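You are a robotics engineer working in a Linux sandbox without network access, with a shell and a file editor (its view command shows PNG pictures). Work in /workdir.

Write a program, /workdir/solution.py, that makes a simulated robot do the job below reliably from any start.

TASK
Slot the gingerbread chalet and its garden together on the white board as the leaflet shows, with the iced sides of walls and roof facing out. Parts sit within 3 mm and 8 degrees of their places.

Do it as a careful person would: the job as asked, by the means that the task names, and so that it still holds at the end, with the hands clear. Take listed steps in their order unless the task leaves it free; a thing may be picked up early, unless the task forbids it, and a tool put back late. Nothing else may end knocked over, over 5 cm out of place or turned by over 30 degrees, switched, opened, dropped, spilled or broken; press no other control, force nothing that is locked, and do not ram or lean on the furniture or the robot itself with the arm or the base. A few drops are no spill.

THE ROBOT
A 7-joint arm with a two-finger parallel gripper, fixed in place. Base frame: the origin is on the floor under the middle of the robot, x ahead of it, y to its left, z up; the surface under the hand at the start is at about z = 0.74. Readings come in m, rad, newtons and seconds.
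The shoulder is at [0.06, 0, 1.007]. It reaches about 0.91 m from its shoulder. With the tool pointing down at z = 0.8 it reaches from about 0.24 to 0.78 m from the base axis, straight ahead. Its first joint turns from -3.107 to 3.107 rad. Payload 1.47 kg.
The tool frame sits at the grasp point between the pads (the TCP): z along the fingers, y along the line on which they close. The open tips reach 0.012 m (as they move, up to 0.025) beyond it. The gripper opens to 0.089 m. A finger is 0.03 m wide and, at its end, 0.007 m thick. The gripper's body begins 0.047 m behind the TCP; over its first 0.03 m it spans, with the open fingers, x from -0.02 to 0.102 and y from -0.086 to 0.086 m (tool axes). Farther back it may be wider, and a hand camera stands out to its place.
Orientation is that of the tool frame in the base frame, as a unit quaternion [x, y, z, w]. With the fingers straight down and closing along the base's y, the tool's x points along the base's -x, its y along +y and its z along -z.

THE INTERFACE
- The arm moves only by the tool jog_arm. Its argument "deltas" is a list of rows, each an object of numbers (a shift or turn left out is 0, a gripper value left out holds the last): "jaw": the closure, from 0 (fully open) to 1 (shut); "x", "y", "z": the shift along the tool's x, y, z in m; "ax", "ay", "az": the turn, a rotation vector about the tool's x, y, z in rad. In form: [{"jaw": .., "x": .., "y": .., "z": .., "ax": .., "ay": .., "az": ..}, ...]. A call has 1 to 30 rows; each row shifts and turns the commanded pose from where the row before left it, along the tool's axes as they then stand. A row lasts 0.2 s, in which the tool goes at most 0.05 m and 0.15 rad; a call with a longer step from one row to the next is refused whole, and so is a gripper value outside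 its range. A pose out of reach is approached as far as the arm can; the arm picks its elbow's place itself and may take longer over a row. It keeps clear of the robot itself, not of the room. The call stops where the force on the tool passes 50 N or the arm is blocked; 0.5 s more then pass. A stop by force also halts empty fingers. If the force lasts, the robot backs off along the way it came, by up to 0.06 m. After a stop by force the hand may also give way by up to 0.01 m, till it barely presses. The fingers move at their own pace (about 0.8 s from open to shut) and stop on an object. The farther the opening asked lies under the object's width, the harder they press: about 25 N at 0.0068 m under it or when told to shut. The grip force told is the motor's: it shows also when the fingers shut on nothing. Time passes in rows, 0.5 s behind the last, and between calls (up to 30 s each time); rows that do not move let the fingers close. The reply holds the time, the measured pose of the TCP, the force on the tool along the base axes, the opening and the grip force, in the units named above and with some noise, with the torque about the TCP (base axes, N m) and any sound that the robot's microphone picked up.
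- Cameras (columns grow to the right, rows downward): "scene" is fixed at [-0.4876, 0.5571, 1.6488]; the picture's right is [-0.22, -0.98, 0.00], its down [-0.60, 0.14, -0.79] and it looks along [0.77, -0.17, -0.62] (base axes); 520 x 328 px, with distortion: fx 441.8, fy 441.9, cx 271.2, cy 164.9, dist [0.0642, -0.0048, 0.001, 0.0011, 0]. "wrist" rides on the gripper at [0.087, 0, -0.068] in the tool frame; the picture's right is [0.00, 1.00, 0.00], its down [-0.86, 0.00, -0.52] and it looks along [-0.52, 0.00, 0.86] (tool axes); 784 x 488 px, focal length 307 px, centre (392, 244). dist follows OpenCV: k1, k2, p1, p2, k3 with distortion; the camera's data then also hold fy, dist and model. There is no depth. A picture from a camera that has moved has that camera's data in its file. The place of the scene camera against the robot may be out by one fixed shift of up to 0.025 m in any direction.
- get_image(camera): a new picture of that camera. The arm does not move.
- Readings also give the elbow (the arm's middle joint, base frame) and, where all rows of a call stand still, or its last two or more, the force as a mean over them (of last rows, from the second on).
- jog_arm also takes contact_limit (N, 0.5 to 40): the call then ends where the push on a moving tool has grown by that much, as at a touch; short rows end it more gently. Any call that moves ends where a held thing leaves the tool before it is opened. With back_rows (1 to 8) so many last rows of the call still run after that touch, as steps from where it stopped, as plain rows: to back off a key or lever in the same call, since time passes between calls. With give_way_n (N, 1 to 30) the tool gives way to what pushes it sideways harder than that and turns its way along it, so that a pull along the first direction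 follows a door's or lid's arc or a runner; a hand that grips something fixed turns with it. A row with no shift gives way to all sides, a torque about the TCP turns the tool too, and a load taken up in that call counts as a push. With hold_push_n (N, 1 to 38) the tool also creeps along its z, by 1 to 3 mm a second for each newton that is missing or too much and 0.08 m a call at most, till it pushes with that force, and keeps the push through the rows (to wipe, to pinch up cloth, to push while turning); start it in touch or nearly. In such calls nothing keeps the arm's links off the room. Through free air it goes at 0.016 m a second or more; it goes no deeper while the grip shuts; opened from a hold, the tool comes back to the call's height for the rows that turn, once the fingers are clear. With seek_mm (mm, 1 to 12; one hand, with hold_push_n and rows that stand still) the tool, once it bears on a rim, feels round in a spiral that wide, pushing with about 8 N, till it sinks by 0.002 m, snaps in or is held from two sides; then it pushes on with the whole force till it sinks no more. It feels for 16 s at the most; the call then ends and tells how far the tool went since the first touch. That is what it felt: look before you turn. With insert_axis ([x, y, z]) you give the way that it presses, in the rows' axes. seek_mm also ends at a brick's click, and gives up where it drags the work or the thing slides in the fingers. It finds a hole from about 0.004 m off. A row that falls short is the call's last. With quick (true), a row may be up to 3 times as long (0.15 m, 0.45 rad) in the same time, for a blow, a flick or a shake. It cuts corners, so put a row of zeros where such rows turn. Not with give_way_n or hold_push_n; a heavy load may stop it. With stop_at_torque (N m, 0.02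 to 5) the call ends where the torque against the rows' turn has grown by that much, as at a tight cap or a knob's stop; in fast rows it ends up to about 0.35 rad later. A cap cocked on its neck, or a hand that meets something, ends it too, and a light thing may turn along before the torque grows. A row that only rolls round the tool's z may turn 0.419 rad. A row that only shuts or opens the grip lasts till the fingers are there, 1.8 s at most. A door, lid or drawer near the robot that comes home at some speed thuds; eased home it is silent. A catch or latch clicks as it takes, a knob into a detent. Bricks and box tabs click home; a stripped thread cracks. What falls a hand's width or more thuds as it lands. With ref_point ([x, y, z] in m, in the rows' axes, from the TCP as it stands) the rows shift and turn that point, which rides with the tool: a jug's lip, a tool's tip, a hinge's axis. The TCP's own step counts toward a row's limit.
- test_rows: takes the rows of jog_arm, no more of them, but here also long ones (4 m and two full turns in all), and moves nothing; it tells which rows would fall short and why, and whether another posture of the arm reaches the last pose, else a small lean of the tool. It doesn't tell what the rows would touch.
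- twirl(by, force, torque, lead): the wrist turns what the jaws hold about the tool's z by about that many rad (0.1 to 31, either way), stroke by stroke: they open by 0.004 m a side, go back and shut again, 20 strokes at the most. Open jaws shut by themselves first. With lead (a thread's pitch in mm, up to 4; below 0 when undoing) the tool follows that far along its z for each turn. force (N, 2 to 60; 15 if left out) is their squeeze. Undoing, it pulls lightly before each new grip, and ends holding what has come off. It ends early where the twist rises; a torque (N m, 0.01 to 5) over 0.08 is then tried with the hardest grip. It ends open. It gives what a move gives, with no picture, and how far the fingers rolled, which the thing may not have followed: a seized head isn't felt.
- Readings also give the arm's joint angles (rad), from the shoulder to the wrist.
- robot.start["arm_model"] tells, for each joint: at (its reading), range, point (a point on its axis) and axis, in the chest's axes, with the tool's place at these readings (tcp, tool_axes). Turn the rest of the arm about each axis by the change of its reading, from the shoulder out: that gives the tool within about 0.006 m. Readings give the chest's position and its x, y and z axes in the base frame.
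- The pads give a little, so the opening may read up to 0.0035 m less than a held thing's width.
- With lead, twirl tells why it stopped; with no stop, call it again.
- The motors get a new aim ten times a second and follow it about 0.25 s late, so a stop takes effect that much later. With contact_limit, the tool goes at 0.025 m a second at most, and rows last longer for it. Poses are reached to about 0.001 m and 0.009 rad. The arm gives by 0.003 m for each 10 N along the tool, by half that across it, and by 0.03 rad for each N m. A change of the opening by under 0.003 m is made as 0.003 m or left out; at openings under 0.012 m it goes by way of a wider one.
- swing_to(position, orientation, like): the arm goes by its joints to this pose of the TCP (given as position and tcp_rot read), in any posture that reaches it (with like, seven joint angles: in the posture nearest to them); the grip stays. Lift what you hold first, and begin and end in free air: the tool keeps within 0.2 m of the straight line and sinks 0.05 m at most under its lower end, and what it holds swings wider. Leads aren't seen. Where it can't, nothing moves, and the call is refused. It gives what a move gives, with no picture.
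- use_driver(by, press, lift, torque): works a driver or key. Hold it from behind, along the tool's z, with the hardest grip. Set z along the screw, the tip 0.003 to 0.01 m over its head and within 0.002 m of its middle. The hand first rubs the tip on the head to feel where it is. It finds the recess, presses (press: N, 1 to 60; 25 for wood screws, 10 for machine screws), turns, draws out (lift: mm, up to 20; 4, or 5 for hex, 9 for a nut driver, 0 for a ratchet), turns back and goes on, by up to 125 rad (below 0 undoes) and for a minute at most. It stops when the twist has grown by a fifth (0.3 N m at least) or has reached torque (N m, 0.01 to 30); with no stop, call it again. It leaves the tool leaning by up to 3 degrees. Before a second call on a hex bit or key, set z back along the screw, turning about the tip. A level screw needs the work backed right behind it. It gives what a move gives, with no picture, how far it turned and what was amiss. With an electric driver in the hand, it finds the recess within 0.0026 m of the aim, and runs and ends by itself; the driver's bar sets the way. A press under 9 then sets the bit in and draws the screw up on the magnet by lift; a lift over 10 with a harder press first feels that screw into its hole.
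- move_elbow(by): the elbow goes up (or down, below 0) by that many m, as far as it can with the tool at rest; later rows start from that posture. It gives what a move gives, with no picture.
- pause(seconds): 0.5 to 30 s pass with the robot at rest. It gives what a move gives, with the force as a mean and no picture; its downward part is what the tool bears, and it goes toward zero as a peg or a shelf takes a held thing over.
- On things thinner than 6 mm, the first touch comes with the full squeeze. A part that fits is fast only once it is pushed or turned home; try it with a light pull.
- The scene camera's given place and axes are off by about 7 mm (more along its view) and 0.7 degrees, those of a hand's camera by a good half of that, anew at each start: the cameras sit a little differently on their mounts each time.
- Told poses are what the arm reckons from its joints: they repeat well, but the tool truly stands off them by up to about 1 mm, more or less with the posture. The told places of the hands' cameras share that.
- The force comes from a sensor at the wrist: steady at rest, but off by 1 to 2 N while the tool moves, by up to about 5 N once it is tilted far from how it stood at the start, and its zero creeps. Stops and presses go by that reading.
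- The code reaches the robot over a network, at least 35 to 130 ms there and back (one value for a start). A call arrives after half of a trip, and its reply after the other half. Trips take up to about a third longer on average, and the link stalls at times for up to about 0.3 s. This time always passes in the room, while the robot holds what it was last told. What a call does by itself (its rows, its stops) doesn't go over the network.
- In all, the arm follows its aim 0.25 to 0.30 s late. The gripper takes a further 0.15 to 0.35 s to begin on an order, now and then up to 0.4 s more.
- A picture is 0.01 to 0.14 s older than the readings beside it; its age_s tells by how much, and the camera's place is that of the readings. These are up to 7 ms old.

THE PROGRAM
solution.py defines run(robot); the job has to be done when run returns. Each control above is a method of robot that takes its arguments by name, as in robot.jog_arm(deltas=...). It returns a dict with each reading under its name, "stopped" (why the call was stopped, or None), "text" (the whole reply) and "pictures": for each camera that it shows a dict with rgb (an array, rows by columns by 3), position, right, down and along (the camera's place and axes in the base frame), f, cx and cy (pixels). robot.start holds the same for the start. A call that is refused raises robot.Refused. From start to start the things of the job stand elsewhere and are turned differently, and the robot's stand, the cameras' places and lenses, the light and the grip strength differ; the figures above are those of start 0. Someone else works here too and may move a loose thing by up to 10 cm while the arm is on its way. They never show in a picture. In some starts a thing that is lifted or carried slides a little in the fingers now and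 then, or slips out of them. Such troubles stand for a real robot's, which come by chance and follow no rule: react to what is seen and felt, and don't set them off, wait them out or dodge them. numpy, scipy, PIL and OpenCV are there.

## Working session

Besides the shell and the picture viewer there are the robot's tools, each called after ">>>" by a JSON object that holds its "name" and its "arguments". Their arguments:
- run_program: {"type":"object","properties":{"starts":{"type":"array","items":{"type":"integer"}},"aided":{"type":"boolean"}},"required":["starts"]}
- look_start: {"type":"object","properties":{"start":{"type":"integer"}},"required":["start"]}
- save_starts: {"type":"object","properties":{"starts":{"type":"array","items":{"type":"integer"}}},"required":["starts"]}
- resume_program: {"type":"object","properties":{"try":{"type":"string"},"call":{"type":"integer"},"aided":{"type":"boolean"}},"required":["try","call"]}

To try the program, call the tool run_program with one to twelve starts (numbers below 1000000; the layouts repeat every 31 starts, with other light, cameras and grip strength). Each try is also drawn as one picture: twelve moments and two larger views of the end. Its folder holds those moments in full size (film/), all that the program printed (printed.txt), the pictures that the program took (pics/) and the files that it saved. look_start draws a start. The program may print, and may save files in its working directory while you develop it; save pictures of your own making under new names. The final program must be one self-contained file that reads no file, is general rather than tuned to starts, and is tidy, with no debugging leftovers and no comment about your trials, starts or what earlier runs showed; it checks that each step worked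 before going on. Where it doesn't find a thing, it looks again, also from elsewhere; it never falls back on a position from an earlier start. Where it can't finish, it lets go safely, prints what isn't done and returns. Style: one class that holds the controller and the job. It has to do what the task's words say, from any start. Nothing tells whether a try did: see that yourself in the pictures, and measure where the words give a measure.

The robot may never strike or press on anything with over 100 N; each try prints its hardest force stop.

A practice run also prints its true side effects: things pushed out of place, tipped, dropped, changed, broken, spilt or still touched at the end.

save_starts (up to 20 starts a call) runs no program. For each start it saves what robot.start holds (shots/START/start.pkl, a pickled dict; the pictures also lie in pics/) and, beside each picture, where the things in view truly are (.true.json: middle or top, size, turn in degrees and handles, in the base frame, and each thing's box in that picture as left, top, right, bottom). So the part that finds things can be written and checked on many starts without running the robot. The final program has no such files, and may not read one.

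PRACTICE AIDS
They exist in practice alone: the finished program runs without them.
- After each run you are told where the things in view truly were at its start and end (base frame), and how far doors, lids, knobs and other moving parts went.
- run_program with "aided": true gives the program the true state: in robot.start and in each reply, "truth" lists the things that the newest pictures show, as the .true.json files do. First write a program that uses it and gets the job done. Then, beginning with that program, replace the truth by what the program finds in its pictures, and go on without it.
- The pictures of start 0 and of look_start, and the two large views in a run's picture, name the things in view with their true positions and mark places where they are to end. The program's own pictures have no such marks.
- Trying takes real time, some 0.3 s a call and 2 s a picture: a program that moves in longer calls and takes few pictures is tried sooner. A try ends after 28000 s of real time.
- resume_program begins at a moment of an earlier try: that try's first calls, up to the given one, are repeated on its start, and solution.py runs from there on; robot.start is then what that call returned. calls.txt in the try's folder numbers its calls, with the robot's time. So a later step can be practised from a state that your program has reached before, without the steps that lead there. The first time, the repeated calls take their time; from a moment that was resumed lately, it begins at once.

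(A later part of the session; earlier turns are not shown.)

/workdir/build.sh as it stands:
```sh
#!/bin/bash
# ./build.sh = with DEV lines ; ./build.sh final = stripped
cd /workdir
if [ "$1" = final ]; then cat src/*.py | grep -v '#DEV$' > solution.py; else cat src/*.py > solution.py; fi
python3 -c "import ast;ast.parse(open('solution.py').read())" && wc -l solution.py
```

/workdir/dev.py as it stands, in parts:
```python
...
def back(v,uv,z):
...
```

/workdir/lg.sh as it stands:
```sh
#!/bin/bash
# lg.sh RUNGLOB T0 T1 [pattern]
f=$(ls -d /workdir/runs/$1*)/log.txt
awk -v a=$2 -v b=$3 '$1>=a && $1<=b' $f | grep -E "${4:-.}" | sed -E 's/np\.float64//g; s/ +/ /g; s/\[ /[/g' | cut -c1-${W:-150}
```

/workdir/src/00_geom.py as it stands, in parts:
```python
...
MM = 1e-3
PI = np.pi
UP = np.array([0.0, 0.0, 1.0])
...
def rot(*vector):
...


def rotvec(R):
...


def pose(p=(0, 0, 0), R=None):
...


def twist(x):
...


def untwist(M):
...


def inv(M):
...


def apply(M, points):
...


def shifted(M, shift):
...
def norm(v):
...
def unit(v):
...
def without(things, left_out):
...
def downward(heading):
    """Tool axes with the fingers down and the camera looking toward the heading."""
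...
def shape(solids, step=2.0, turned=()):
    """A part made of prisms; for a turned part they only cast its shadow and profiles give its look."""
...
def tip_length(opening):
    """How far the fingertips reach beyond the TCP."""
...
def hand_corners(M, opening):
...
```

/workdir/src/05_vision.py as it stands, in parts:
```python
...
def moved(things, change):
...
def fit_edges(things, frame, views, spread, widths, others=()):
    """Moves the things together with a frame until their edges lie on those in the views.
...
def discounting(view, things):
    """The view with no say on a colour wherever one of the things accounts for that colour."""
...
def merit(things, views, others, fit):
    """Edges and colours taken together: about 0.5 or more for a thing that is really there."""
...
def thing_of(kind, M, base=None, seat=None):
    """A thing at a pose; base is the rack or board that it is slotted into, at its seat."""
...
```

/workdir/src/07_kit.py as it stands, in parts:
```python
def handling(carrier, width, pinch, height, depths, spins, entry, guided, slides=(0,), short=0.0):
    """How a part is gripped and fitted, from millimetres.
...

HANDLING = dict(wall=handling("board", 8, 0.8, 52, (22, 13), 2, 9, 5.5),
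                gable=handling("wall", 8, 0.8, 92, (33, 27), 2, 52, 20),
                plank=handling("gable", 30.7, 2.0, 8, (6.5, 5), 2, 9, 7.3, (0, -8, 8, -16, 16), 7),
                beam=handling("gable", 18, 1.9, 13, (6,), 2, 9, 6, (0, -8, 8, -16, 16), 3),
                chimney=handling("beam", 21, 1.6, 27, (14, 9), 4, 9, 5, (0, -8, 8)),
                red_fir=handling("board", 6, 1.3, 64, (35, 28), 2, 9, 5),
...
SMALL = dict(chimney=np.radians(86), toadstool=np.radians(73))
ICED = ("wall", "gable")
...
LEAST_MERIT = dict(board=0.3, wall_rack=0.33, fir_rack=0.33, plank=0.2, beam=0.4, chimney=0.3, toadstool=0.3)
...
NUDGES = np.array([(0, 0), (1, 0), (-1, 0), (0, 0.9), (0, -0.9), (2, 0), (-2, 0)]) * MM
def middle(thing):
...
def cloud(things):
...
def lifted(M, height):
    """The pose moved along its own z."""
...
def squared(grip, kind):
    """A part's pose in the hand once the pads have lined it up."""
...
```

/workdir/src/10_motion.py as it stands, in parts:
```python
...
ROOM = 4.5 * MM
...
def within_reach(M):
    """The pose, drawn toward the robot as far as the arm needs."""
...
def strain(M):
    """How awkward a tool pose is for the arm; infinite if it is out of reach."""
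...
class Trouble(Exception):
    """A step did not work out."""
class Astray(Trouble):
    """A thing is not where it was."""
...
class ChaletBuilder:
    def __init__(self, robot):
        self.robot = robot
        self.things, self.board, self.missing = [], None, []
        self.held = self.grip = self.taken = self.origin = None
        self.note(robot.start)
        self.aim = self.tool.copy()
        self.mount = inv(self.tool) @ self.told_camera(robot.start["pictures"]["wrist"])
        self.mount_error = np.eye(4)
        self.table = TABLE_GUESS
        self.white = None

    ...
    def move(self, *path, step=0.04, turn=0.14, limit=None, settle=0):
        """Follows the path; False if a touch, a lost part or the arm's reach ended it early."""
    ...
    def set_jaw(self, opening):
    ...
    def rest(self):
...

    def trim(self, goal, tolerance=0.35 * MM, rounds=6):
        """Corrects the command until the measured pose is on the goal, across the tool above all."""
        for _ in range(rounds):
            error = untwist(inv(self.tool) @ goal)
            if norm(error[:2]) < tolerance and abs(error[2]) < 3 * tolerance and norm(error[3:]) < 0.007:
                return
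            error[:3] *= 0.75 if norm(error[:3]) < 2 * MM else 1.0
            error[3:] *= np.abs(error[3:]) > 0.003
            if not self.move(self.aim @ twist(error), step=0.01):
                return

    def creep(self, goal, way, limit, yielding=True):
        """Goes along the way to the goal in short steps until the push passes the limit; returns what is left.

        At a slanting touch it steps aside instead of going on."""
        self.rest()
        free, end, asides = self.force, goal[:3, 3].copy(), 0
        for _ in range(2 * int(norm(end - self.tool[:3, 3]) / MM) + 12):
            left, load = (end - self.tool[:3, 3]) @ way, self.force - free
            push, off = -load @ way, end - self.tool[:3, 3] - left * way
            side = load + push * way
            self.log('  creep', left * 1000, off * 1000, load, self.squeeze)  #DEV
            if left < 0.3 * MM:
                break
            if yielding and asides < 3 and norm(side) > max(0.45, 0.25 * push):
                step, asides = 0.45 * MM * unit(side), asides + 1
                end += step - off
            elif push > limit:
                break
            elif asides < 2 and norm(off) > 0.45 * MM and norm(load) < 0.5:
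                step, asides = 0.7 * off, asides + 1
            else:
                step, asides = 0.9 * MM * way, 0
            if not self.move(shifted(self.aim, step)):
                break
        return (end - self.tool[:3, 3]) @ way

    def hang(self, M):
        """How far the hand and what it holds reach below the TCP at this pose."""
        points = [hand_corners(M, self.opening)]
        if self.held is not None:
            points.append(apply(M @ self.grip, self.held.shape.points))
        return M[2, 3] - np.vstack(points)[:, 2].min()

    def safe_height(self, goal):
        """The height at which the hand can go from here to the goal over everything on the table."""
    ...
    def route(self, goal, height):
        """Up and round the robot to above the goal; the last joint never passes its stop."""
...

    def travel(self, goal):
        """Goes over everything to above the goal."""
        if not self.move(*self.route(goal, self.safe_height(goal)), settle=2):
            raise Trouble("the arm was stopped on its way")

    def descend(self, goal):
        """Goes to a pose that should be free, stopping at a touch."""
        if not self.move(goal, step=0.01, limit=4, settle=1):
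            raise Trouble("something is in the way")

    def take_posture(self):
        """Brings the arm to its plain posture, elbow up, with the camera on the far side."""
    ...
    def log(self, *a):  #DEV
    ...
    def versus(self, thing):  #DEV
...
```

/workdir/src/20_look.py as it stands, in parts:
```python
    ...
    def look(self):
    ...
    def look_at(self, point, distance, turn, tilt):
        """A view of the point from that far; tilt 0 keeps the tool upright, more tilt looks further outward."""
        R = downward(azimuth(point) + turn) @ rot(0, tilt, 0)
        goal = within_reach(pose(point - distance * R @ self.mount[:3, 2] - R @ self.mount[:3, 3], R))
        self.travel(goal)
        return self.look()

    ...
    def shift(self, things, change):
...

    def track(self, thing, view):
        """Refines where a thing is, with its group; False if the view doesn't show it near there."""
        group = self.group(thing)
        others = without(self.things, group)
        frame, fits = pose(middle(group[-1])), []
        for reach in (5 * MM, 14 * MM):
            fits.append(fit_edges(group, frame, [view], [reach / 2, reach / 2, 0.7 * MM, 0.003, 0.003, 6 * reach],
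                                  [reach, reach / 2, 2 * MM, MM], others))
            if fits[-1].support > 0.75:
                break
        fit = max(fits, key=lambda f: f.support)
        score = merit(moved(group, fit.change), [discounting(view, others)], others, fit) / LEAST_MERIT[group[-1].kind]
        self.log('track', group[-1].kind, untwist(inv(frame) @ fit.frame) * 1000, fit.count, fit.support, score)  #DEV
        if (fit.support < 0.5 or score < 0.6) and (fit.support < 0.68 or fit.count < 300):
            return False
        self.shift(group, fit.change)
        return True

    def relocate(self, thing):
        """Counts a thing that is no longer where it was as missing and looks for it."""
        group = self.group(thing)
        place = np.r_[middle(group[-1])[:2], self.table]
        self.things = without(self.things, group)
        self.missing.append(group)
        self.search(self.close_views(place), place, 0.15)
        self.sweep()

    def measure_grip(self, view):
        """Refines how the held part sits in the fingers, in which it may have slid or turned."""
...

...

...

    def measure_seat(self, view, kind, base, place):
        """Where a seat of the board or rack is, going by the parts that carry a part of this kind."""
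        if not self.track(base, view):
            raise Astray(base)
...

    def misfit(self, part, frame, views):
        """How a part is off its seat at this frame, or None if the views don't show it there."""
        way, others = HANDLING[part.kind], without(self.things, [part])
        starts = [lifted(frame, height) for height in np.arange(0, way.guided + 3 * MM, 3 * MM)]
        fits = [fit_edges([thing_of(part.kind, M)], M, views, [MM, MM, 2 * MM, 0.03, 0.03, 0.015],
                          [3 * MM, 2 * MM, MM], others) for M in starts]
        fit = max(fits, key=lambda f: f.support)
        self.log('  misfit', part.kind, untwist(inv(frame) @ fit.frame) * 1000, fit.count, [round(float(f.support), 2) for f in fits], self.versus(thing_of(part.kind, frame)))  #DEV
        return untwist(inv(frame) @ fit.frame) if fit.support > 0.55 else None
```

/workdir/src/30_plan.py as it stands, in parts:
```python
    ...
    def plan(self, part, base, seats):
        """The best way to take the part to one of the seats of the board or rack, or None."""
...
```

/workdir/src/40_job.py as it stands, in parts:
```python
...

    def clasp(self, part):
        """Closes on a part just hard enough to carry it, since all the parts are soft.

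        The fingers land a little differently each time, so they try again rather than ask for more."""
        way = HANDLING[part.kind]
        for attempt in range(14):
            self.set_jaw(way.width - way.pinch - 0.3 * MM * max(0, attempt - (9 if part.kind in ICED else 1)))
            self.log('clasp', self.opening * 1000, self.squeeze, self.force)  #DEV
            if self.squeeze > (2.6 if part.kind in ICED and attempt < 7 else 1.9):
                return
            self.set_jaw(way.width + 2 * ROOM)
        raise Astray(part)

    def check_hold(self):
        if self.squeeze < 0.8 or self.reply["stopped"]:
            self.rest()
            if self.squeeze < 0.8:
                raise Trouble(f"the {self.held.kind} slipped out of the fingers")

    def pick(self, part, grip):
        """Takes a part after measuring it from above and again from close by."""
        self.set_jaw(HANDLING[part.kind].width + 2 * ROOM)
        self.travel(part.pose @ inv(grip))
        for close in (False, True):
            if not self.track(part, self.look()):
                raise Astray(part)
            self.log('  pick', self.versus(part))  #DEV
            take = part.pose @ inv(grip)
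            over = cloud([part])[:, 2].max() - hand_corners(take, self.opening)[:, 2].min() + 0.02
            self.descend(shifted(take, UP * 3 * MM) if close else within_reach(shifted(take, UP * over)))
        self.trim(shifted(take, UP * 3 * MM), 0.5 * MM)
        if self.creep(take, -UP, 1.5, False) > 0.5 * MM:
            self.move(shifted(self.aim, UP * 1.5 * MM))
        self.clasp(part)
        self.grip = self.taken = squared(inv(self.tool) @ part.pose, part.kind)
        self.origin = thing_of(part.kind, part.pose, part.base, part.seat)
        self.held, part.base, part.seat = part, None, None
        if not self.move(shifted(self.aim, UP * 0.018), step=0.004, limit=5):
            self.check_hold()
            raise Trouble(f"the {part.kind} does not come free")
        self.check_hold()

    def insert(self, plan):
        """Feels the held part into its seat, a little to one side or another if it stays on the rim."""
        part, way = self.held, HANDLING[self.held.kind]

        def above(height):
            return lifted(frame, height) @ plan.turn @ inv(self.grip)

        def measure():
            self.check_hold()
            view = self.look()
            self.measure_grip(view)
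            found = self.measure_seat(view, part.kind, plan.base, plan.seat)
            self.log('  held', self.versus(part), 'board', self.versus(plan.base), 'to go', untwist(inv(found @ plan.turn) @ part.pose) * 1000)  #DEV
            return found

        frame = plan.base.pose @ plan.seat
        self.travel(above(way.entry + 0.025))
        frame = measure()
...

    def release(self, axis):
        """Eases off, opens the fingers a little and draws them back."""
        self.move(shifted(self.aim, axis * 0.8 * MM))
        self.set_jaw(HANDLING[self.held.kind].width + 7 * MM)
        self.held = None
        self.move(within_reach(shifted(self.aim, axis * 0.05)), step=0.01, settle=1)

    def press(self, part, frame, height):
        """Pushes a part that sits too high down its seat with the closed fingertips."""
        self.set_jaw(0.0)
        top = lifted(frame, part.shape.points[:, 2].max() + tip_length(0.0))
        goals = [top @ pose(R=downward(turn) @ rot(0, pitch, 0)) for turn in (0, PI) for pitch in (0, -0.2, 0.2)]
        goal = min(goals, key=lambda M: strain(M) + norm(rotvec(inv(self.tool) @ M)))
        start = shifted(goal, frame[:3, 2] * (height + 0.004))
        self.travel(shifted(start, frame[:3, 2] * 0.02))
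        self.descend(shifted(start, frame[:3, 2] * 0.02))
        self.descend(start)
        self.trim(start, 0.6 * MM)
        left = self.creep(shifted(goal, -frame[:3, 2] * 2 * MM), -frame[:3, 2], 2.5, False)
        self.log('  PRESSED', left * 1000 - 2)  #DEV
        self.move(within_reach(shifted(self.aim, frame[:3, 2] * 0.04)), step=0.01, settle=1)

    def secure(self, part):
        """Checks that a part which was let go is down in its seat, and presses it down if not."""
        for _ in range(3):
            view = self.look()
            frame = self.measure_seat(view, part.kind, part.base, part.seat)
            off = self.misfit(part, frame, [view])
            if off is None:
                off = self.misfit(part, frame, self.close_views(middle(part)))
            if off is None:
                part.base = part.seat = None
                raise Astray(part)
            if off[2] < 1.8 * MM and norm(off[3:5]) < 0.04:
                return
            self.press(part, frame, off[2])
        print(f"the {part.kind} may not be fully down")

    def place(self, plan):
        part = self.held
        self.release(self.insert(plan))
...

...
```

```bash
cd /workdir && python3 - <<'EOF'
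import re
def sub(path, old, new, count=1):
    s=open(path).read()
    assert s.count(old)>=1, (path, old[:60])
    open(path,'w').write(s.replace(old,new,count))
def between(path, a, b, new):
    s=open(path).read()
    i=s.index(a); j=s.index(b,i+1)
    open(path,'w').write(s[:i]+new+s[j:])

# ---- kit
between('src/07_kit.py','HANDLING = dict(','SMALL = ','''HANDLING = dict(wall=handling("board", 8, 0.8, 52, (22, 13), 2, 9, 4.5),
                gable=handling("wall", 8, 0.8, 92, (33, 27), 2, 52, 20),
                plank=handling("gable", 30.7, 2.0, 8, (6.5, 4.5), 2, 9, 4.5, (0, -8, 8, -16, 16), 7),
                beam=handling("gable", 18, 1.9, 13, (6,), 2, 9, 4.5, (0, -8, 8, -16, 16), 3),
                chimney=handling("beam", 21, 1.6, 27, (14, 9), 4, 9, 4.5, (0, -8, 8)),
                red_fir=handling("board", 6, 1.3, 64, (35, 28), 2, 9, 4.5),
                white_fir=handling("red_fir", 6, 1.3, 64, (13,), 2, 64, 25, short=16),
                toadstool=handling("board", 26, 1.8, 21.5, (11,), 24, 9, 4.5, (0, -8, 8)))
''')

# ---- motion
sub('src/10_motion.py','self.held = self.grip = self.taken = self.origin = None','self.held = self.grip = self.origin = None')
between('src/10_motion.py','    def trim(','    def hang(','''    def creep(self, goal, way, limit, yielding=True):
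        """Goes along the way to the goal in short steps until the push passes the limit; returns what is left.

        At a slanting touch it steps aside instead of going on."""
        self.rest()
        free, asides = self.force, 0
        for _ in range(2 * int(norm(goal[:3, 3] - self.tool[:3, 3]) / MM) + 12):
            left, load = (goal[:3, 3] - self.tool[:3, 3]) @ way, self.force - free
            push = -load @ way
            side = load + push * way
            self.log('  creep', left * 1000, (goal[:3, 3] - self.tool[:3, 3] - left * way) * 1000, load, self.squeeze)  #DEV
            if left < 0.3 * MM:
                break
            if yielding and asides < 3 and norm(side) > max(0.45, 0.25 * push):
                step, asides = 0.45 * MM * unit(side), asides + 1
            elif push > limit:
                break
            else:
                step, asides = 0.9 * MM * way, 0
            if not self.move(shifted(self.aim, step)):
                break
        return (goal[:3, 3] - self.tool[:3, 3]) @ way

''')
between('src/10_motion.py','    def travel(','    def descend(','''    def travel(self, goal, roughly=False):
        """Goes over everything to above the goal, by way of the plain posture if the arm's joints run out."""
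        for fresh_posture in (False, True):
            if fresh_posture:
                self.take_posture()
            if self.move(*self.route(goal, self.safe_height(goal)), settle=2):
                return
            if self.reply["stopped"]:
                raise Trouble("the arm was stopped on its way")
        if not roughly:
            raise Trouble("the arm does not get there")

''')

# ---- look
sub('src/20_look.py','''        self.travel(goal)
        return self.look()''','''        self.travel(goal, roughly=True)
        return self.look()''')
between('src/20_look.py','    def track(','    def relocate(','''    def track(self, thing, views):
        """Refines where a thing is, with its group; False if the views don't show it near there."""
        group = self.group(thing)
        others = without(self.things, group)
        frame, fits = pose(middle(group[-1])), []
        for reach in (5 * MM, 14 * MM):
            fits.append(fit_edges(group, frame, views, [reach / 2, reach / 2, 0.7 * MM, 0.003, 0.003, 6 * reach],
                                  [reach, reach / 2, 2 * MM, MM], others))
            if fits[-1].support > 0.75:
                break
        fit = max(fits, key=lambda f: f.support)
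        score = merit(moved(group, fit.change), [discounting(view, others) for view in views], others, fit)
        self.log('track', group[-1].kind, untwist(inv(frame) @ fit.frame) * 1000, fit.count, fit.support, score / LEAST_MERIT[group[-1].kind])  #DEV
        by_colour = fit.support >= 0.5 and score >= 0.6 * LEAST_MERIT[group[-1].kind]
        if not by_colour and (fit.support < 0.68 or fit.count < 150 * len(views)):
            return False
        self.shift(group, fit.change)
        return True

''')
between('src/20_look.py','    def measure_grip(','    def measure_seat(','''    def measure_grip(self, view, first):
        """Refines how the held part sits in the fingers, in which it may have slid or turned."""
        part, others = self.held, without(self.things, [self.held])
        frame = self.tool @ pose(UP * (tip_length(self.opening) - 0.008))

        def fit(x, z, pitch, spread, widths):
            start = frame @ twist([x, 0, z, 0, pitch, 0])
            model = thing_of(part.kind, start @ inv(frame) @ self.tool @ self.grip)
            found = fit_edges([model], start, [view], spread, widths, others)
            slide = np.abs(untwist(inv(frame) @ found.frame)) @ [20, 0, 10, 0, 0, 0]
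            return Record(pose=found.change @ model.pose, score=found.support + found.crosswise, slide=slide,
                          f=found,  #DEV
                          )

        pitching = 0.04 if part.kind in SMALL else 0.015
        best = fit(0, 0, 0, [0.6 * MM, 0.7 * MM, 0.4 * MM, 0.008, pitching, 0.008] if first
                   else [0.2 * MM, 0.3 * MM, MM, 0.004, pitching, 0.004], [2 * MM, MM, MM])
        self.log('grip', untwist(inv(frame) @ best.f.frame) * 1000, best.f.count, best.f.support, best.f.crosswise, best.f.swell * 1000)  #DEV
        if best.score < 1.55:
            slid = max((fit(*start, [3 * MM, 0.7 * MM, 3 * MM, 0.008, 0.05, 0.008], [4 * MM, 2 * MM, MM, MM])
                        for start in itertools.product((0, -0.005, 0.005), (0, -0.005, 0.006), (0, -0.1, 0.1))),
                       key=lambda f: f.score - f.slide)
            self.log('  slid?', untwist(inv(frame) @ slid.f.frame) * 1000, slid.f.support, slid.f.crosswise, slid.f.swell * 1000, slid.score - slid.slide > best.score + 0.15)  #DEV
            if slid.score - slid.slide > best.score + 0.15:
                best = slid
        part.pose, self.grip = best.pose, inv(self.tool) @ best.pose

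''')
sub('src/20_look.py','if not self.track(base, view):','if not self.track(base, [view]):')
s=open('src/20_look.py').read()
i=s.index('    def misfit(')
s=s[:i]+'''    def misfit(self, part, frame, views):
        """How a part is off its seat at this frame, or None if the views don't show it there."""
        way, others = HANDLING[part.kind], without(self.things, [part])
        starts = [lifted(frame, height) for height in np.arange(0, max(way.guided, way.short) + 5 * MM, 3 * MM)]
        fits = [fit_edges([thing_of(part.kind, M)], M, views, [MM, MM, 2 * MM, 0.03, 0.03, 0.015],
                          [3 * MM, 2 * MM, MM], others) for M in starts]
        fit = max(fits, key=lambda f: f.support - 10 * abs((inv(frame) @ f.frame)[2, 3]))
        self.log('  misfit', part.kind, untwist(inv(frame) @ fit.frame) * 1000, fit.count, [round(float(f.support), 2) for f in fits], self.versus(thing_of(part.kind, frame)))  #DEV
        return untwist(inv(frame) @ fit.frame) if fit.support > 0.72 else None
'''
open('src/20_look.py','w').write(s)
EOF
./lg.sh 022_start1 0 2000 'misfit|PRESS|DOWN'; ./lg.sh 022_start6 0 2000 'misfit|PRESS|DOWN'
```

```text
174.6 DOWN wall [0. 0.] -1.16 -0.62 short 0.0
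178.7 misfit wall [0.16 -0.36 -0.32 -7.04 -8.51 -2.1 ] 154 [0.98, 0.91, 0.9] err [0.3 -0.8 -0.1] tilt 0 yaw 1.0
256.4 DOWN wall [0. 0.] -0.76 0.04 short 0.0
260.4 misfit wall [0.68 -0.13 -1.07 -0.32 4.39 -4.96] 153 [0.98, 0.98, 0.87] err [0.8 -0.2 1.2] tilt 0 yaw -179.0
400.3 DOWN gable [0. 0.] 0.57 0.71 short 0.0
404.3 misfit gable [-0.08 -0.55 1.05 -0.1 -0.97 0.35] 140 [0.91, 0.9, 0.91, 0.8, 0.75, 0.77, 0.55, 0.55] err [0.7 -0.7 -0.9] tilt 0 yaw -89.0
533.7 DOWN gable [0. 0.] 0.77 0.85 short 0.0
537.5 misfit gable [0.87 -0.13 1.03 -3.02 -1.9 -3.93] 155 [0.91, 0.91, 0.78, 0.77, 0.67, 0.64, 0.47, 0.49] err [1. -1.5 -0.7] tilt 0 yaw 91.0
609.9 DOWN plank [0. 0.] -1.46 -0.93 short 0.0
614.0 misfit plank [-0.67 -0.63 1.32 6. 24.35 2.37] 176 [0.86, 0.88, 0.88, 0.79] err [-0.1 -1.2 -0.1] tilt 28 yaw 91.0
680.3 DOWN plank [0. 0.] -1.09 -0.66 short 0.0
684.2 misfit plank [0.08 0.38 1.27 0.32 19.14 -3.41] 165 [0.84, 0.85, 0.84, 0.76] err [0.5 0.6 0.1] tilt 28 yaw -89.0
737.4 DOWN plank [0. 0.] 6.04 6.42 short 6.0
741.5 misfit plank [-0.25 0.16 0.68 3.24 18.39 0.75] 176 [0.89, 0.89, 0.91, 0.75] err [-0.6 0.2 0.6] tilt 28 yaw -89.0
992.8 DOWN plank [0. 0.] 5.16 6.63 short 6.0
996.9 misfit plank [0.52 0.13 3.37 -49.68 8.86 0.5 ] 177 [0.86, 0.86, 0.86, 0.78] err [0.2 2.4 -3.4] tilt 45 yaw 91.0
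1019.9 PRESSED -2.16
1021.5 misfit plank [-0.89 1. 6.64 -19.41 -16.72 1.23] 117 [0.93, 0.95, 0.93, 0.97] err [0.4 -0.3 1.5] tilt 28 yaw 91.0
1049.6 PRESSED -1.72
1051.2 misfit plank [-0.96 0.98 6.87 -22.16 -6.12 -1.58] 119 [0.94, 0.94, 0.89, 0.96] err [0.3 -0.1 1.3] tilt 28 yaw 91.0
1081.0 PRESSED -1.8
1137.0 DOWN beam [0. 0.] -1.02 -0.89 short 0.0
1141.2 misfit beam [0.26 0.26 -0.26 18.2 -14.56 -1.72] 160 [0.94, 0.94, 0.79, 0.78] err [0.4 -0. 1.5] tilt 0 yaw -89.0
180.4 DOWN wall [0. 0.] -0.76 -0.69 short 0.0
184.5 misfit wall [-0.09 0.03 -0.37 -0.54 13.9 3. ] 147 [0.96, 0.9, 0.89] err [0.7 -0. 0.3] tilt 0 yaw -136.0
249.8 DOWN wall [0. 0.] 0.17 -0.11 short 0.0
253.9 misfit wall [0.1 0.02 -0.28 -0.43 0.75 0.75] 150 [0.97, 0.98, 0.82] err [-0.8 0.1 0.8] tilt 0 yaw 44.0
380.1 DOWN gable [0. 0.] 0.12 -0.38 short 0.0
384.4 misfit gable [-1.2 -0.42 1.29 -3.7 9.01 9.63] 158 [0.91, 0.91, 0.79, 0.74, 0.66, 0.67, 0.54, 0.53] err [0.4 0.3 -0.6] tilt 0 yaw -46.0
483.3 DOWN gable [0. 0.] 26.43 26.28 short 0.0
560.6 DOWN gable [1. 0.] 0.45 0.15 short 0.0
564.5 misfit gable [0.16 0.08 1.15 -3.06 -1.07 -0.04] 172 [0.9, 0.9, 0.91, 0.74, 0.7, 0.69, 0.56, 0.53] err [0.4 0.3 0. ] tilt 0 yaw 133.0
635.8 DOWN plank [0. 0.] 2.18 2.32 short 0.0
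639.9 misfit plank [-0.6 -0.9 1.08 -4.88 24.69 1.8 ] 176 [0.94, 0.91, 0.84, 0.83] err [0.3 -1.2 -0.2] tilt 28 yaw -46.0
697.8 DOWN plank [0. 0.] -0.84 -0.53 short 0.0
701.9 misfit plank [-0.02 -0.54 0.98 4.84 -17.57 -1.72] 160 [0.93, 0.92, 0.92, 0.82] err [-0.1 0.6 0.4] tilt 28 yaw -46.0
750.9 DOWN plank [0. 0.] 4.92 4.49 short 6.0
755.4 misfit plank [0.26 -0.12 0.14 2.57 -11.85 -0.65] 172 [0.94, 0.93, 0.84, 0.71] err [-0.1 -0.7 0.4] tilt 28 yaw -47.0
971.6 DOWN plank [0. 0.] 5.09 5.1 short 6.0
975.8 misfit plank [-0.5 0.12 -0.24 6.31 -21.38 0.11] 172 [0.88, 0.87, 0.78, 0.78] err [0.6 0.2 1.2] tilt 28 yaw 134.0
1033.8 DOWN beam [0. 0.] -1.08 -0.57 short 0.0
1037.9 misfit beam [-0.06 0.2 -0.55 13.38 -11.38 -4.02] 167 [0.96, 0.96, 0.88, 0.81] err [0.4 -0.2 1.9] tilt 0 yaw 133.0
1090.0 DOWN chimney [0. 0.] 5.6 5.91 short 0.0
1104.4 DOWN chimney [1. 0.] 5.17 5.46 short 0.0
1122.2 DOWN chimney [-1. 0.] 4.7 4.88 short 0.0
1126.3 misfit chimney [0.19 -1.91 6.27 5.72 25.65 1.16] 129 [0.53, 0.67, 0.69] err [14.9 14.9 1.6] tilt 86 yaw 43.0
1158.6 PRESSED -1.79
1160.3 misfit chimney [-0.15 0.96 -0.11 26.45 -28.7 0.14] 91 [0.39, 0.37, 0.36] err [15.3 14.8 0.9] tilt 86 yaw 43.0
1177.2 misfit chimney [2. -1.2 6.07 35.67 35.71 23.2 ] 400 [0.51, 0.52, 0.52] err [15.3 14.8 0.9] tilt 86 yaw 43.0
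```

```bash
cd /workdir && python3 - <<'EOF'
def sub(path, old, new, count=1):
    s=open(path).read()
    assert s.count(old)>=1, (path, old[:60])
    open(path,'w').write(s.replace(old,new,count))
def between(path, a, b, new):
    s=open(path).read()
    i=s.index(a); j=s.index(b,i+1)
    open(path,'w').write(s[:i]+new+s[j:])
J='src/40_job.py'
between(J,'    def clasp(','    def check_hold(','''    def clasp(self, part):
        """Closes on a part just hard enough to carry it, since all the parts are soft.

        The fingers land a little differently each time, so they try again rather than ask for more."""
        way, iced = HANDLING[part.kind], part.kind in ICED
        extra, weak = 0.0, 0
        for _ in range(20):
            self.set_jaw(way.width - way.pinch - extra)
            self.log('clasp', self.opening * 1000, self.squeeze, self.force)  #DEV
            if self.squeeze > 9:
                extra -= 0.2 * MM
            elif self.squeeze > (2.6 if iced and weak < 7 else 1.9):
                return
            else:
                weak += 1
                extra += 0.3 * MM * (weak > (9 if iced else 1))
            self.set_jaw(way.width + 2 * ROOM)
            if extra > 0.25 * way.width:
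                break
        raise Astray(part)

''')
between(J,'    def pick(','    def release(','''    def pick(self, part, grip):
        """Takes a part after measuring it from above and again from close by."""
        self.set_jaw(HANDLING[part.kind].width + 2 * ROOM)
        self.travel(part.pose @ inv(grip))
        views = []
        for close in (False, True):
            views.append(self.look())
            if not self.track(part, views if part.kind in SMALL else views[-1:]):
                raise Astray(part)
            self.log('  pick', self.versus(part))  #DEV
            take = part.pose @ inv(grip)
            over = cloud([part])[:, 2].max() - hand_corners(take, self.opening)[:, 2].min() + 0.02
            self.descend(shifted(take, UP * 3 * MM) if close else within_reach(shifted(take, UP * over)))
        if self.creep(take, -UP, 1.5, False) > 0.5 * MM:
            self.move(shifted(self.aim, UP * 1.5 * MM))
        self.clasp(part)
        self.grip = squared(inv(self.tool) @ part.pose, part.kind)
        self.origin = thing_of(part.kind, part.pose, part.base, part.seat)
        self.held, part.base, part.seat = part, None, None
        if not self.move(shifted(self.aim, UP * 0.018), step=0.004, limit=5):
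            self.check_hold()
            raise Trouble(f"the {part.kind} does not come free")
        self.check_hold()

    def insert(self, plan):
        """Feels the held part into its seat, a little to one side or another if it stays on the rim."""
        part, way = self.held, HANDLING[self.held.kind]

        def above(height):
            return lifted(frame, height) @ plan.turn @ inv(self.grip)

        def measure(first=False):
            self.check_hold()
            view = self.look()
            self.measure_grip(view, first)
            found = self.measure_seat(view, part.kind, plan.base, plan.seat)
            self.log('  held', self.versus(part), 'board', self.versus(plan.base), 'to go', untwist(inv(found @ plan.turn) @ part.pose) * 1000)  #DEV
            return found

        frame = plan.base.pose @ plan.seat
        self.travel(above(way.entry + 0.025))
        frame = measure(first=True)
        self.descend(above(way.entry + 0.018))
        for nudge in NUDGES:
            frame = measure()
            axis, across = frame[:3, 2], self.tool[:3, 1]
            frame = shifted(frame, nudge @ [np.cross(axis, across), across])
            self.descend(above(way.entry + 0.004))
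            left = self.creep(above(plan.short - 2.5 * MM), -axis, 1.6) + plan.short - 2.5 * MM
            frame = measure()
            height = apply(inv(frame), part.pose[:3, 3])[2]
            self.log('  DOWN', part.kind, nudge * 1000, left * 1000, height * 1000, 'short', plan.short * 1000)  #DEV
            if height < max(way.guided, plan.short + 1.5 * MM):
                return axis
            self.move(shifted(self.aim, axis * (way.entry + 0.008 - height)), step=0.004)
        raise Trouble(f"the {part.kind} does not go in")

''')
between(J,'    def release(','    def place(','''    def release(self, axis):
        """Opens the fingers a little and draws them back."""
        self.set_jaw(HANDLING[self.held.kind].width + 7 * MM)
        self.held = None
        self.move(within_reach(shifted(self.aim, axis * 0.05)), step=0.01, settle=1)

    def press(self, part, frame, height):
        """Pushes a part down its seat with the closed fingertips; returns how high it felt in the end."""
        self.set_jaw(0.0)
        axis, top = frame[:3, 2], lifted(frame, part.shape.points[:, 2].max() + tip_length(0.0))
        goals = [top @ pose(R=downward(turn) @ rot(0, pitch, 0)) for turn in (0, PI) for pitch in (0, -0.2, 0.2)]
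        goal = min(goals, key=lambda M: strain(M) + norm(rotvec(inv(self.tool) @ M)))
        start = shifted(goal, axis * (height + 0.004))
        self.travel(shifted(start, axis * 0.02))
        self.descend(shifted(start, axis * 0.02))
        self.descend(start)
        felt = self.creep(shifted(goal, -axis * 4.5 * MM), -axis, 2.5, False) - 4.5 * MM
        self.log('  PRESSED', felt * 1000)  #DEV
        self.move(within_reach(shifted(self.aim, axis * 0.04)), step=0.01, settle=1)
        return felt

    def secure(self, part):
        """Checks that a part which was let go is down in its seat, and presses it down if in doubt."""
        view = self.look()
        frame = self.measure_seat(view, part.kind, part.base, part.seat)
        off = self.misfit(part, frame, [view])
        if off is not None and off[2] < 1.8 * MM and norm(off[3:5]) < 0.04:
            return
        way = HANDLING[part.kind]
        height = max(way.guided, way.short) + 3 * MM
        for _ in range(2):
            height = self.press(part, frame, height)
            if height < -4 * MM:
                part.base = part.seat = None
                raise Astray(part)
            if height < 1.5 * MM:
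                return
        print(f"the {part.kind} may not be fully down")

''')
sub(J,'''            if not self.track(part, self.look()):
                raise Astray(part)
        self.descend(shifted(touch, UP * 5 * MM))
        self.trim(shifted(touch, UP * 5 * MM), MM)
''','''            if not self.track(part, [self.look()]):
                raise Astray(part)
        self.descend(shifted(touch, UP * 5 * MM))
''')
EOF
grep -n "trim\|taken" src/*.py; ./build.sh
```

```text
src/05_vision.py:88:    a little swollen or shrunk, which must not be taken for nearness."""
src/05_vision.py:269:    """Edges and colours taken together: about 0.5 or more for a thing that is really there."""
src/30_plan.py:76:        """A shift over the free table after which the part can be taken to one of the seats, or None."""
src/40_job.py:135:        """Returns the held part to where it was taken from."""
src/40_job.py:187:        """Stands a small part in the emptied rack of the walls; False if it can't be taken there."""
src/40_job.py:215:        raise Trouble(f"no {kind} can be taken where it is")
1538 solution.py
```

>>> {"name": "run_program", "arguments": {"starts": [0,2,3,8,10,21], "aided": true}}

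```text
start 0: the program ran to its end; ended at 2109 s after 1751 calls; force stops 0; side effects: none; picture: runs/024_start0/film.png
truly, at the start (base frame, m): gingerbread board middle [0.462, 0.318, 0.748], turned -46.0 degrees; gingerbread side wall middle [0.201, 0.411, 0.783], turned -29.0 degrees; gingerbread gable middle [0.245, 0.49, 0.798], turned -29.0 degrees; gingerbread side wall middle [0.223, 0.45, 0.783], turned -29.0 degrees; gingerbread gable middle [0.267, 0.529, 0.798], turned -29.0 degrees; gingerbread roof plank middle [0.573, -0.007, 0.744], turned 64.0 degrees; gingerbread roof plank middle [0.553, 0.107, 0.744], turned 43.0 degrees; gingerbread roof plank middle [0.607, 0.149, 0.744], turned 47.0 degrees; gingerbread roof plank middle [0.707, 0.284, 0.744], turned 51.0 degrees; sugar ridge beam middle [0.782, 0.15, 0.746], turned 31.0 degrees; red-dotted fir half middle [0.354, 0.64, 0.789], turned -46.0 degrees; white-dotted fir half middle [0.402, 0.59, 0.784], turned -46.0 degrees; red-dotted fir half middle [0.451, 0.54, 0.789], turned -46.0 degrees; white-dotted fir half middle [0.5, 0.489, 0.784], turned -46.0 degrees; gingerbread chimney middle [0.428, 0.481, 0.759], turned 127.0 degrees; marzipan toadstool middle [0.643, 0.233, 0.759], turned -168.0 degrees
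truly, at the end (base frame, m): gingerbread board middle [0.462, 0.318, 0.748], turned -46.0 degrees; gingerbread side wall middle [0.512, 0.302, 0.777], turned 44.0 degrees; gingerbread gable middle [0.45, 0.306, 0.802], turned -46.0 degrees; gingerbread side wall middle [0.448, 0.368, 0.777], turned -136.0 degrees; gingerbread gable middle [0.51, 0.365, 0.802], turned 134.0 degrees; gingerbread roof plank middle [0.462, 0.355, 0.834], turned 134.0 degrees; gingerbread roof plank middle [0.519, 0.296, 0.819], turned 134.0 degrees; gingerbread roof plank middle [0.442, 0.375, 0.819], turned 134.0 degrees; gingerbread roof plank middle [0.499, 0.316, 0.834], turned 134.0 degrees; sugar ridge beam middle [0.48, 0.336, 0.845], turned 134.0 degrees; red-dotted fir half middle [0.485, 0.205, 0.783], turned -46.0 degrees; white-dotted fir half middle [0.485, 0.205, 0.788], turned -136.0 degrees; red-dotted fir half middle [0.351, 0.345, 0.783], turned -46.0 degrees; white-dotted fir half middle [0.351, 0.345, 0.788], turned 44.0 degrees; gingerbread chimney middle [0.48, 0.336, 0.862], turned 44.0 degrees; marzipan toadstool middle [0.426, 0.239, 0.766], turned 166.0 degrees
the plank does not go in
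the plank is not where it was
the plank does not go in
the plank slipped out of the fingers
the toadstool is not where it was
no toadstool was in sight
no toadstool can be taken where it is
no toadstool can be taken where it is
no toadstool can be taken where it is
not done: the toadstool

start 2: the program ran to its end; ended at 1552 s after 1488 calls; force stops 0; side effects: ginger fir cross is still touched; picture: runs/024_start2/film.png
truly, at the start (base frame, m): gingerbread board middle [0.433, 0.282, 0.748], turned 32.0 degrees; gingerbread side wall middle [0.259, 0.441, 0.783], turned -44.0 degrees; gingerbread gable middle [0.322, 0.506, 0.798], turned -44.0 degrees; gingerbread side wall middle [0.291, 0.474, 0.783], turned -44.0 degrees; gingerbread gable middle [0.353, 0.538, 0.798], turned -44.0 degrees; gingerbread roof plank middle [0.552, 0.012, 0.744], turned 27.0 degrees; gingerbread roof plank middle [0.73, 0.251, 0.744], turned 110.0 degrees; gingerbread roof plank middle [0.605, 0.138, 0.744], turned -142.0 degrees; gingerbread roof plank middle [0.65, 0.185, 0.744], turned 41.0 degrees; sugar ridge beam middle [0.848, 0.19, 0.746], turned -161.0 degrees; red-dotted fir half middle [0.459, 0.564, 0.789], turned -47.0 degrees; white-dotted fir half middle [0.506, 0.512, 0.784], turned -47.0 degrees; red-dotted fir half middle [0.554, 0.461, 0.789], turned -47.0 degrees; white-dotted fir half middle [0.601, 0.409, 0.784], turned -47.0 degrees; gingerbread chimney middle [0.566, 0.1, 0.759], turned 141.0 degrees; marzipan toadstool middle [0.442, 0.067, 0.759], turned -26.0 degrees
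truly, at the end (base frame, m): gingerbread board middle [0.433, 0.282, 0.748], turned 32.0 degrees; gingerbread side wall middle [0.381, 0.279, 0.777], turned -58.0 degrees; gingerbread gable middle [0.442, 0.268, 0.802], turned 32.0 degrees; gingerbread side wall middle [0.459, 0.328, 0.777], turned 122.0 degrees; gingerbread gable middle [0.397, 0.339, 0.802], turned -148.0 degrees; gingerbread roof plank middle [0.466, 0.333, 0.819], turned 32.0 degrees; gingerbread roof plank middle [0.442, 0.318, 0.834], turned -148.0 degrees; gingerbread roof plank middle [0.396, 0.289, 0.834], turned -148.0 degrees; gingerbread roof plank middle [0.372, 0.273, 0.819], turned 32.0 degrees; sugar ridge beam middle [0.419, 0.303, 0.845], turned -148.0 degrees; red-dotted fir half middle [0.384, 0.178, 0.783], turned 32.0 degrees; white-dotted fir half middle [0.385, 0.178, 0.788], turned 122.0 degrees; red-dotted fir half middle [0.549, 0.282, 0.784], turned -148.0 degrees; white-dotted fir half middle [0.6, 0.41, 0.868], turned -48.0 degrees; gingerbread chimney middle [0.418, 0.303, 0.862], turned 122.0 degrees; marzipan toadstool middle [0.442, 0.067, 0.759], turned -26.0 degrees
the chimney does not come free
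something is in the way
the white_fir does not go in
the fir_rack is not where it was
the fir_rack is not where it was
the fir_rack is not where it was
the fir_rack is not where it was
not done: the white-dotted fir halves

start 3: the program ran to its end; ended at 1089 s after 800 calls; force stops 0; side effects: ginger plank is still touched; picture: runs/024_start3/film.png
truly, at the start (base frame, m): gingerbread board middle [0.35, 0.401, 0.748], turned -44.0 degrees; gingerbread side wall middle [0.098, 0.47, 0.783], turned -42.0 degrees; gingerbread gable middle [0.158, 0.537, 0.798], turned -42.0 degrees; gingerbread side wall middle [0.128, 0.504, 0.783], turned -42.0 degrees; gingerbread gable middle [0.188, 0.571, 0.798], turned -42.0 degrees; gingerbread roof plank middle [0.426, 0.152, 0.744], turned 52.0 degrees; gingerbread roof plank middle [0.477, 0.194, 0.744], turned 43.0 degrees; gingerbread roof plank middle [0.524, 0.23, 0.744], turned 52.0 degrees; gingerbread roof plank middle [0.555, 0.295, 0.744], turned 42.0 degrees; sugar ridge beam middle [0.589, 0.327, 0.746], turned -138.0 degrees; red-dotted fir half middle [0.354, 0.641, 0.789], turned -42.0 degrees; white-dotted fir half middle [0.406, 0.594, 0.784], turned -42.0 degrees; red-dotted fir half middle [0.458, 0.548, 0.789], turned -42.0 degrees; white-dotted fir half middle [0.51, 0.501, 0.784], turned -42.0 degrees; gingerbread chimney middle [0.462, 0.288, 0.75], turned 54.0 degrees; marzipan toadstool middle [0.444, 0.505, 0.759], turned -43.0 degrees
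truly, at the end (base frame, m): gingerbread board middle [0.35, 0.401, 0.748], turned -44.0 degrees; gingerbread side wall middle [0.335, 0.452, 0.778], turned -135.0 degrees; gingerbread gable middle [0.338, 0.389, 0.802], turned -45.0 degrees; gingerbread side wall middle [0.4, 0.387, 0.778], turned 45.0 degrees; gingerbread gable middle [0.397, 0.449, 0.802], turned 135.0 degrees; gingerbread roof plank middle [0.407, 0.38, 0.819], turned -45.0 degrees; gingerbread roof plank middle [0.328, 0.458, 0.819], turned -45.0 degrees; gingerbread roof plank middle [0.354, 0.438, 0.894], turned -39.0 degrees; gingerbread roof plank middle [0.348, 0.439, 0.834], turned -45.0 degrees; sugar ridge beam middle [0.589, 0.327, 0.746], turned -138.0 degrees; red-dotted fir half middle [0.354, 0.641, 0.789], turned -42.0 degrees; white-dotted fir half middle [0.406, 0.594, 0.784], turned -42.0 degrees; red-dotted fir half middle [0.458, 0.548, 0.789], turned -42.0 degrees; gingerbread chimney middle [0.462, 0.288, 0.75], turned 54.0 degrees; marzipan toadstool middle [0.444, 0.505, 0.759], turned -43.0 degrees; fir holder middle [0.462, 0.544, 0.751], turned -42.0 degrees
the plank is not where it was
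it found no way there; nothing moved
it found no way there; nothing moved
it found no way there; nothing moved
it found no way there; nothing moved
it found no way there; nothing moved
not done: the upper roof planks

start 8: the program ran to its end; ended at 1185 s after 972 calls; force stops 0; side effects: none; picture: runs/024_start8/film.png
truly, at the start (base frame, m): gingerbread board middle [0.394, 0.366, 0.748], turned -48.0 degrees; gingerbread side wall middle [0.144, 0.444, 0.783], turned -44.0 degrees; gingerbread gable middle [0.206, 0.509, 0.798], turned -44.0 degrees; gingerbread side wall middle [0.175, 0.477, 0.783], turned -44.0 degrees; gingerbread gable middle [0.237, 0.542, 0.798], turned -44.0 degrees; gingerbread roof plank middle [0.373, 0.169, 0.744], turned -141.0 degrees; gingerbread roof plank middle [0.51, 0.138, 0.744], turned -116.0 degrees; gingerbread roof plank middle [0.56, 0.194, 0.744], turned 53.0 degrees; gingerbread roof plank middle [0.616, 0.25, 0.744], turned 55.0 degrees; sugar ridge beam middle [0.756, 0.249, 0.746], turned 139.0 degrees; red-dotted fir half middle [0.389, 0.595, 0.789], turned -42.0 degrees; white-dotted fir half middle [0.44, 0.548, 0.784], turned -42.0 degrees; red-dotted fir half middle [0.492, 0.501, 0.789], turned -42.0 degrees; white-dotted fir half middle [0.544, 0.454, 0.784], turned -42.0 degrees; gingerbread chimney middle [0.5, 0.238, 0.759], turned -41.0 degrees; marzipan toadstool middle [0.845, 0.208, 0.75], turned -129.0 degrees
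truly, at the end (base frame, m): gingerbread board middle [0.394, 0.366, 0.748], turned -48.0 degrees; gingerbread side wall middle [0.443, 0.349, 0.777], turned 42.0 degrees; gingerbread gable middle [0.381, 0.355, 0.802], turned -48.0 degrees; gingerbread side wall middle [0.381, 0.417, 0.777], turned -138.0 degrees; gingerbread gable middle [0.443, 0.411, 0.802], turned 132.0 degrees; gingerbread roof plank middle [0.375, 0.425, 0.819], turned -48.0 degrees; gingerbread roof plank middle [0.394, 0.403, 0.834], turned -48.0 degrees; gingerbread roof plank middle [0.43, 0.363, 0.834], turned -48.0 degrees; gingerbread roof plank middle [0.449, 0.342, 0.819], turned 132.0 degrees; sugar ridge beam middle [0.412, 0.383, 0.845], turned 132.0 degrees; red-dotted fir half middle [0.283, 0.396, 0.783], turned 132.0 degrees; white-dotted fir half middle [0.283, 0.396, 0.788], turned -138.0 degrees; red-dotted fir half middle [0.414, 0.252, 0.783], turned 132.0 degrees; white-dotted fir half middle [0.414, 0.253, 0.788], turned -138.0 degrees; gingerbread chimney middle [0.412, 0.382, 0.862], turned -48.0 degrees; marzipan toadstool middle [0.365, 0.291, 0.766], turned 69.0 degrees
done

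start 10: the program ran to its end; ended at 1613 s after 1467 calls; force stops 0; side effects: none; picture: runs/024_start10/film.png
truly, at the start (base frame, m): gingerbread board middle [0.394, 0.306, 0.748], turned -43.0 degrees; gingerbread side wall middle [0.139, 0.368, 0.783], turned -36.0 degrees; gingerbread gable middle [0.192, 0.44, 0.798], turned -36.0 degrees; gingerbread side wall middle [0.166, 0.404, 0.783], turned -36.0 degrees; gingerbread gable middle [0.219, 0.477, 0.798], turned -36.0 degrees; gingerbread roof plank middle [0.309, 0.158, 0.744], turned -129.0 degrees; gingerbread roof plank middle [0.498, 0.015, 0.744], turned 19.0 degrees; gingerbread roof plank middle [0.563, 0.082, 0.744], turned 38.0 degrees; gingerbread roof plank middle [0.614, 0.162, 0.744], turned 34.0 degrees; sugar ridge beam middle [0.644, 0.239, 0.746], turned 48.0 degrees; red-dotted fir half middle [0.36, 0.564, 0.789], turned -47.0 degrees; white-dotted fir half middle [0.408, 0.513, 0.784], turned -47.0 degrees; red-dotted fir half middle [0.456, 0.462, 0.789], turned -47.0 degrees; white-dotted fir half middle [0.505, 0.411, 0.784], turned -47.0 degrees; gingerbread chimney middle [0.704, 0.254, 0.759], turned -160.0 degrees; marzipan toadstool middle [0.364, 0.139, 0.759], turned 173.0 degrees
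truly, at the end (base frame, m): gingerbread board middle [0.394, 0.306, 0.748], turned -43.0 degrees; gingerbread side wall middle [0.445, 0.294, 0.777], turned 47.0 degrees; gingerbread gable middle [0.383, 0.294, 0.802], turned -43.0 degrees; gingerbread side wall middle [0.377, 0.356, 0.777], turned -133.0 degrees; gingerbread gable middle [0.44, 0.356, 0.802], turned 137.0 degrees; gingerbread roof plank middle [0.432, 0.307, 0.834], turned 137.0 degrees; gingerbread roof plank middle [0.37, 0.362, 0.819], turned -43.0 degrees; gingerbread roof plank middle [0.392, 0.344, 0.834], turned -43.0 degrees; gingerbread roof plank middle [0.452, 0.287, 0.819], turned -43.0 degrees; sugar ridge beam middle [0.412, 0.325, 0.845], turned -43.0 degrees; red-dotted fir half middle [0.424, 0.195, 0.783], turned 137.0 degrees; white-dotted fir half middle [0.28, 0.326, 0.788], turned -133.0 degrees; red-dotted fir half middle [0.281, 0.326, 0.783], turned -43.0 degrees; white-dotted fir half middle [0.424, 0.194, 0.788], turned -133.0 degrees; gingerbread chimney middle [0.412, 0.325, 0.862], turned 137.0 degrees; marzipan toadstool middle [0.37, 0.223, 0.775], turned 148.0 degrees
the chimney does not go in
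the toadstool may not be fully down
done

start 21: the program ran to its end; ended at 1883 s after 1709 calls; force stops 0; side effects: ginger fir cross is still touched; picture: runs/024_start21/film.png
truly, at the start (base frame, m): gingerbread board middle [0.386, -0.082, 0.748], turned -99.0 degrees; gingerbread side wall middle [0.329, 0.186, 0.783], turned -89.0 degrees; gingerbread gable middle [0.419, 0.187, 0.798], turned -89.0 degrees; gingerbread side wall middle [0.374, 0.187, 0.783], turned -89.0 degrees; gingerbread gable middle [0.464, 0.188, 0.798], turned -89.0 degrees; gingerbread roof plank middle [0.296, -0.309, 0.744], turned -1.0 degrees; gingerbread roof plank middle [0.353, -0.338, 0.744], turned -173.0 degrees; gingerbread roof plank middle [0.434, -0.335, 0.744], turned -3.0 degrees; gingerbread roof plank middle [0.534, -0.311, 0.744], turned 7.0 degrees; sugar ridge beam middle [0.714, -0.362, 0.746], turned 166.0 degrees; red-dotted fir half middle [0.555, 0.172, 0.789], turned -83.0 degrees; white-dotted fir half middle [0.564, 0.103, 0.784], turned -83.0 degrees; red-dotted fir half middle [0.573, 0.033, 0.789], turned -83.0 degrees; white-dotted fir half middle [0.581, -0.036, 0.784], turned -83.0 degrees; gingerbread chimney middle [0.626, -0.258, 0.759], turned 148.0 degrees; marzipan toadstool middle [0.654, 0.056, 0.759], turned 10.0 degrees
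truly, at the end (base frame, m): gingerbread board middle [0.386, -0.082, 0.748], turned -99.0 degrees; gingerbread side wall middle [0.404, -0.131, 0.777], turned -9.0 degrees; gingerbread gable middle [0.452, -0.092, 0.802], turned 81.0 degrees; gingerbread side wall middle [0.418, -0.04, 0.777], turned 171.0 degrees; gingerbread gable middle [0.369, -0.078, 0.802], turned -99.0 degrees; gingerbread roof plank middle [0.407, -0.112, 0.834], turned 81.0 degrees; gingerbread roof plank middle [0.415, -0.058, 0.834], turned -99.0 degrees; gingerbread roof plank middle [0.402, -0.14, 0.819], turned 81.0 degrees; gingerbread roof plank middle [0.419, -0.03, 0.819], turned 81.0 degrees; sugar ridge beam middle [0.411, -0.085, 0.845], turned 81.0 degrees; red-dotted fir half middle [0.34, 0.024, 0.783], turned 81.0 degrees; white-dotted fir half middle [0.34, 0.023, 0.788], turned 171.0 degrees; red-dotted fir half middle [0.309, -0.168, 0.783], turned -99.0 degrees; white-dotted fir half middle [0.581, -0.033, 0.794], turned -83.0 degrees; gingerbread chimney middle [0.412, -0.085, 0.862], turned -9.0 degrees; marzipan toadstool middle [0.654, 0.056, 0.759], turned 10.0 degrees
the gable does not go in
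the arm was stopped on its way
the plank slipped out of the fingers
the white_fir does not go in
the fir_rack is not where it was
the fir_rack is not where it was
the fir_rack is not where it was
the fir_rack is not where it was
not done: the white-dotted fir halves
```

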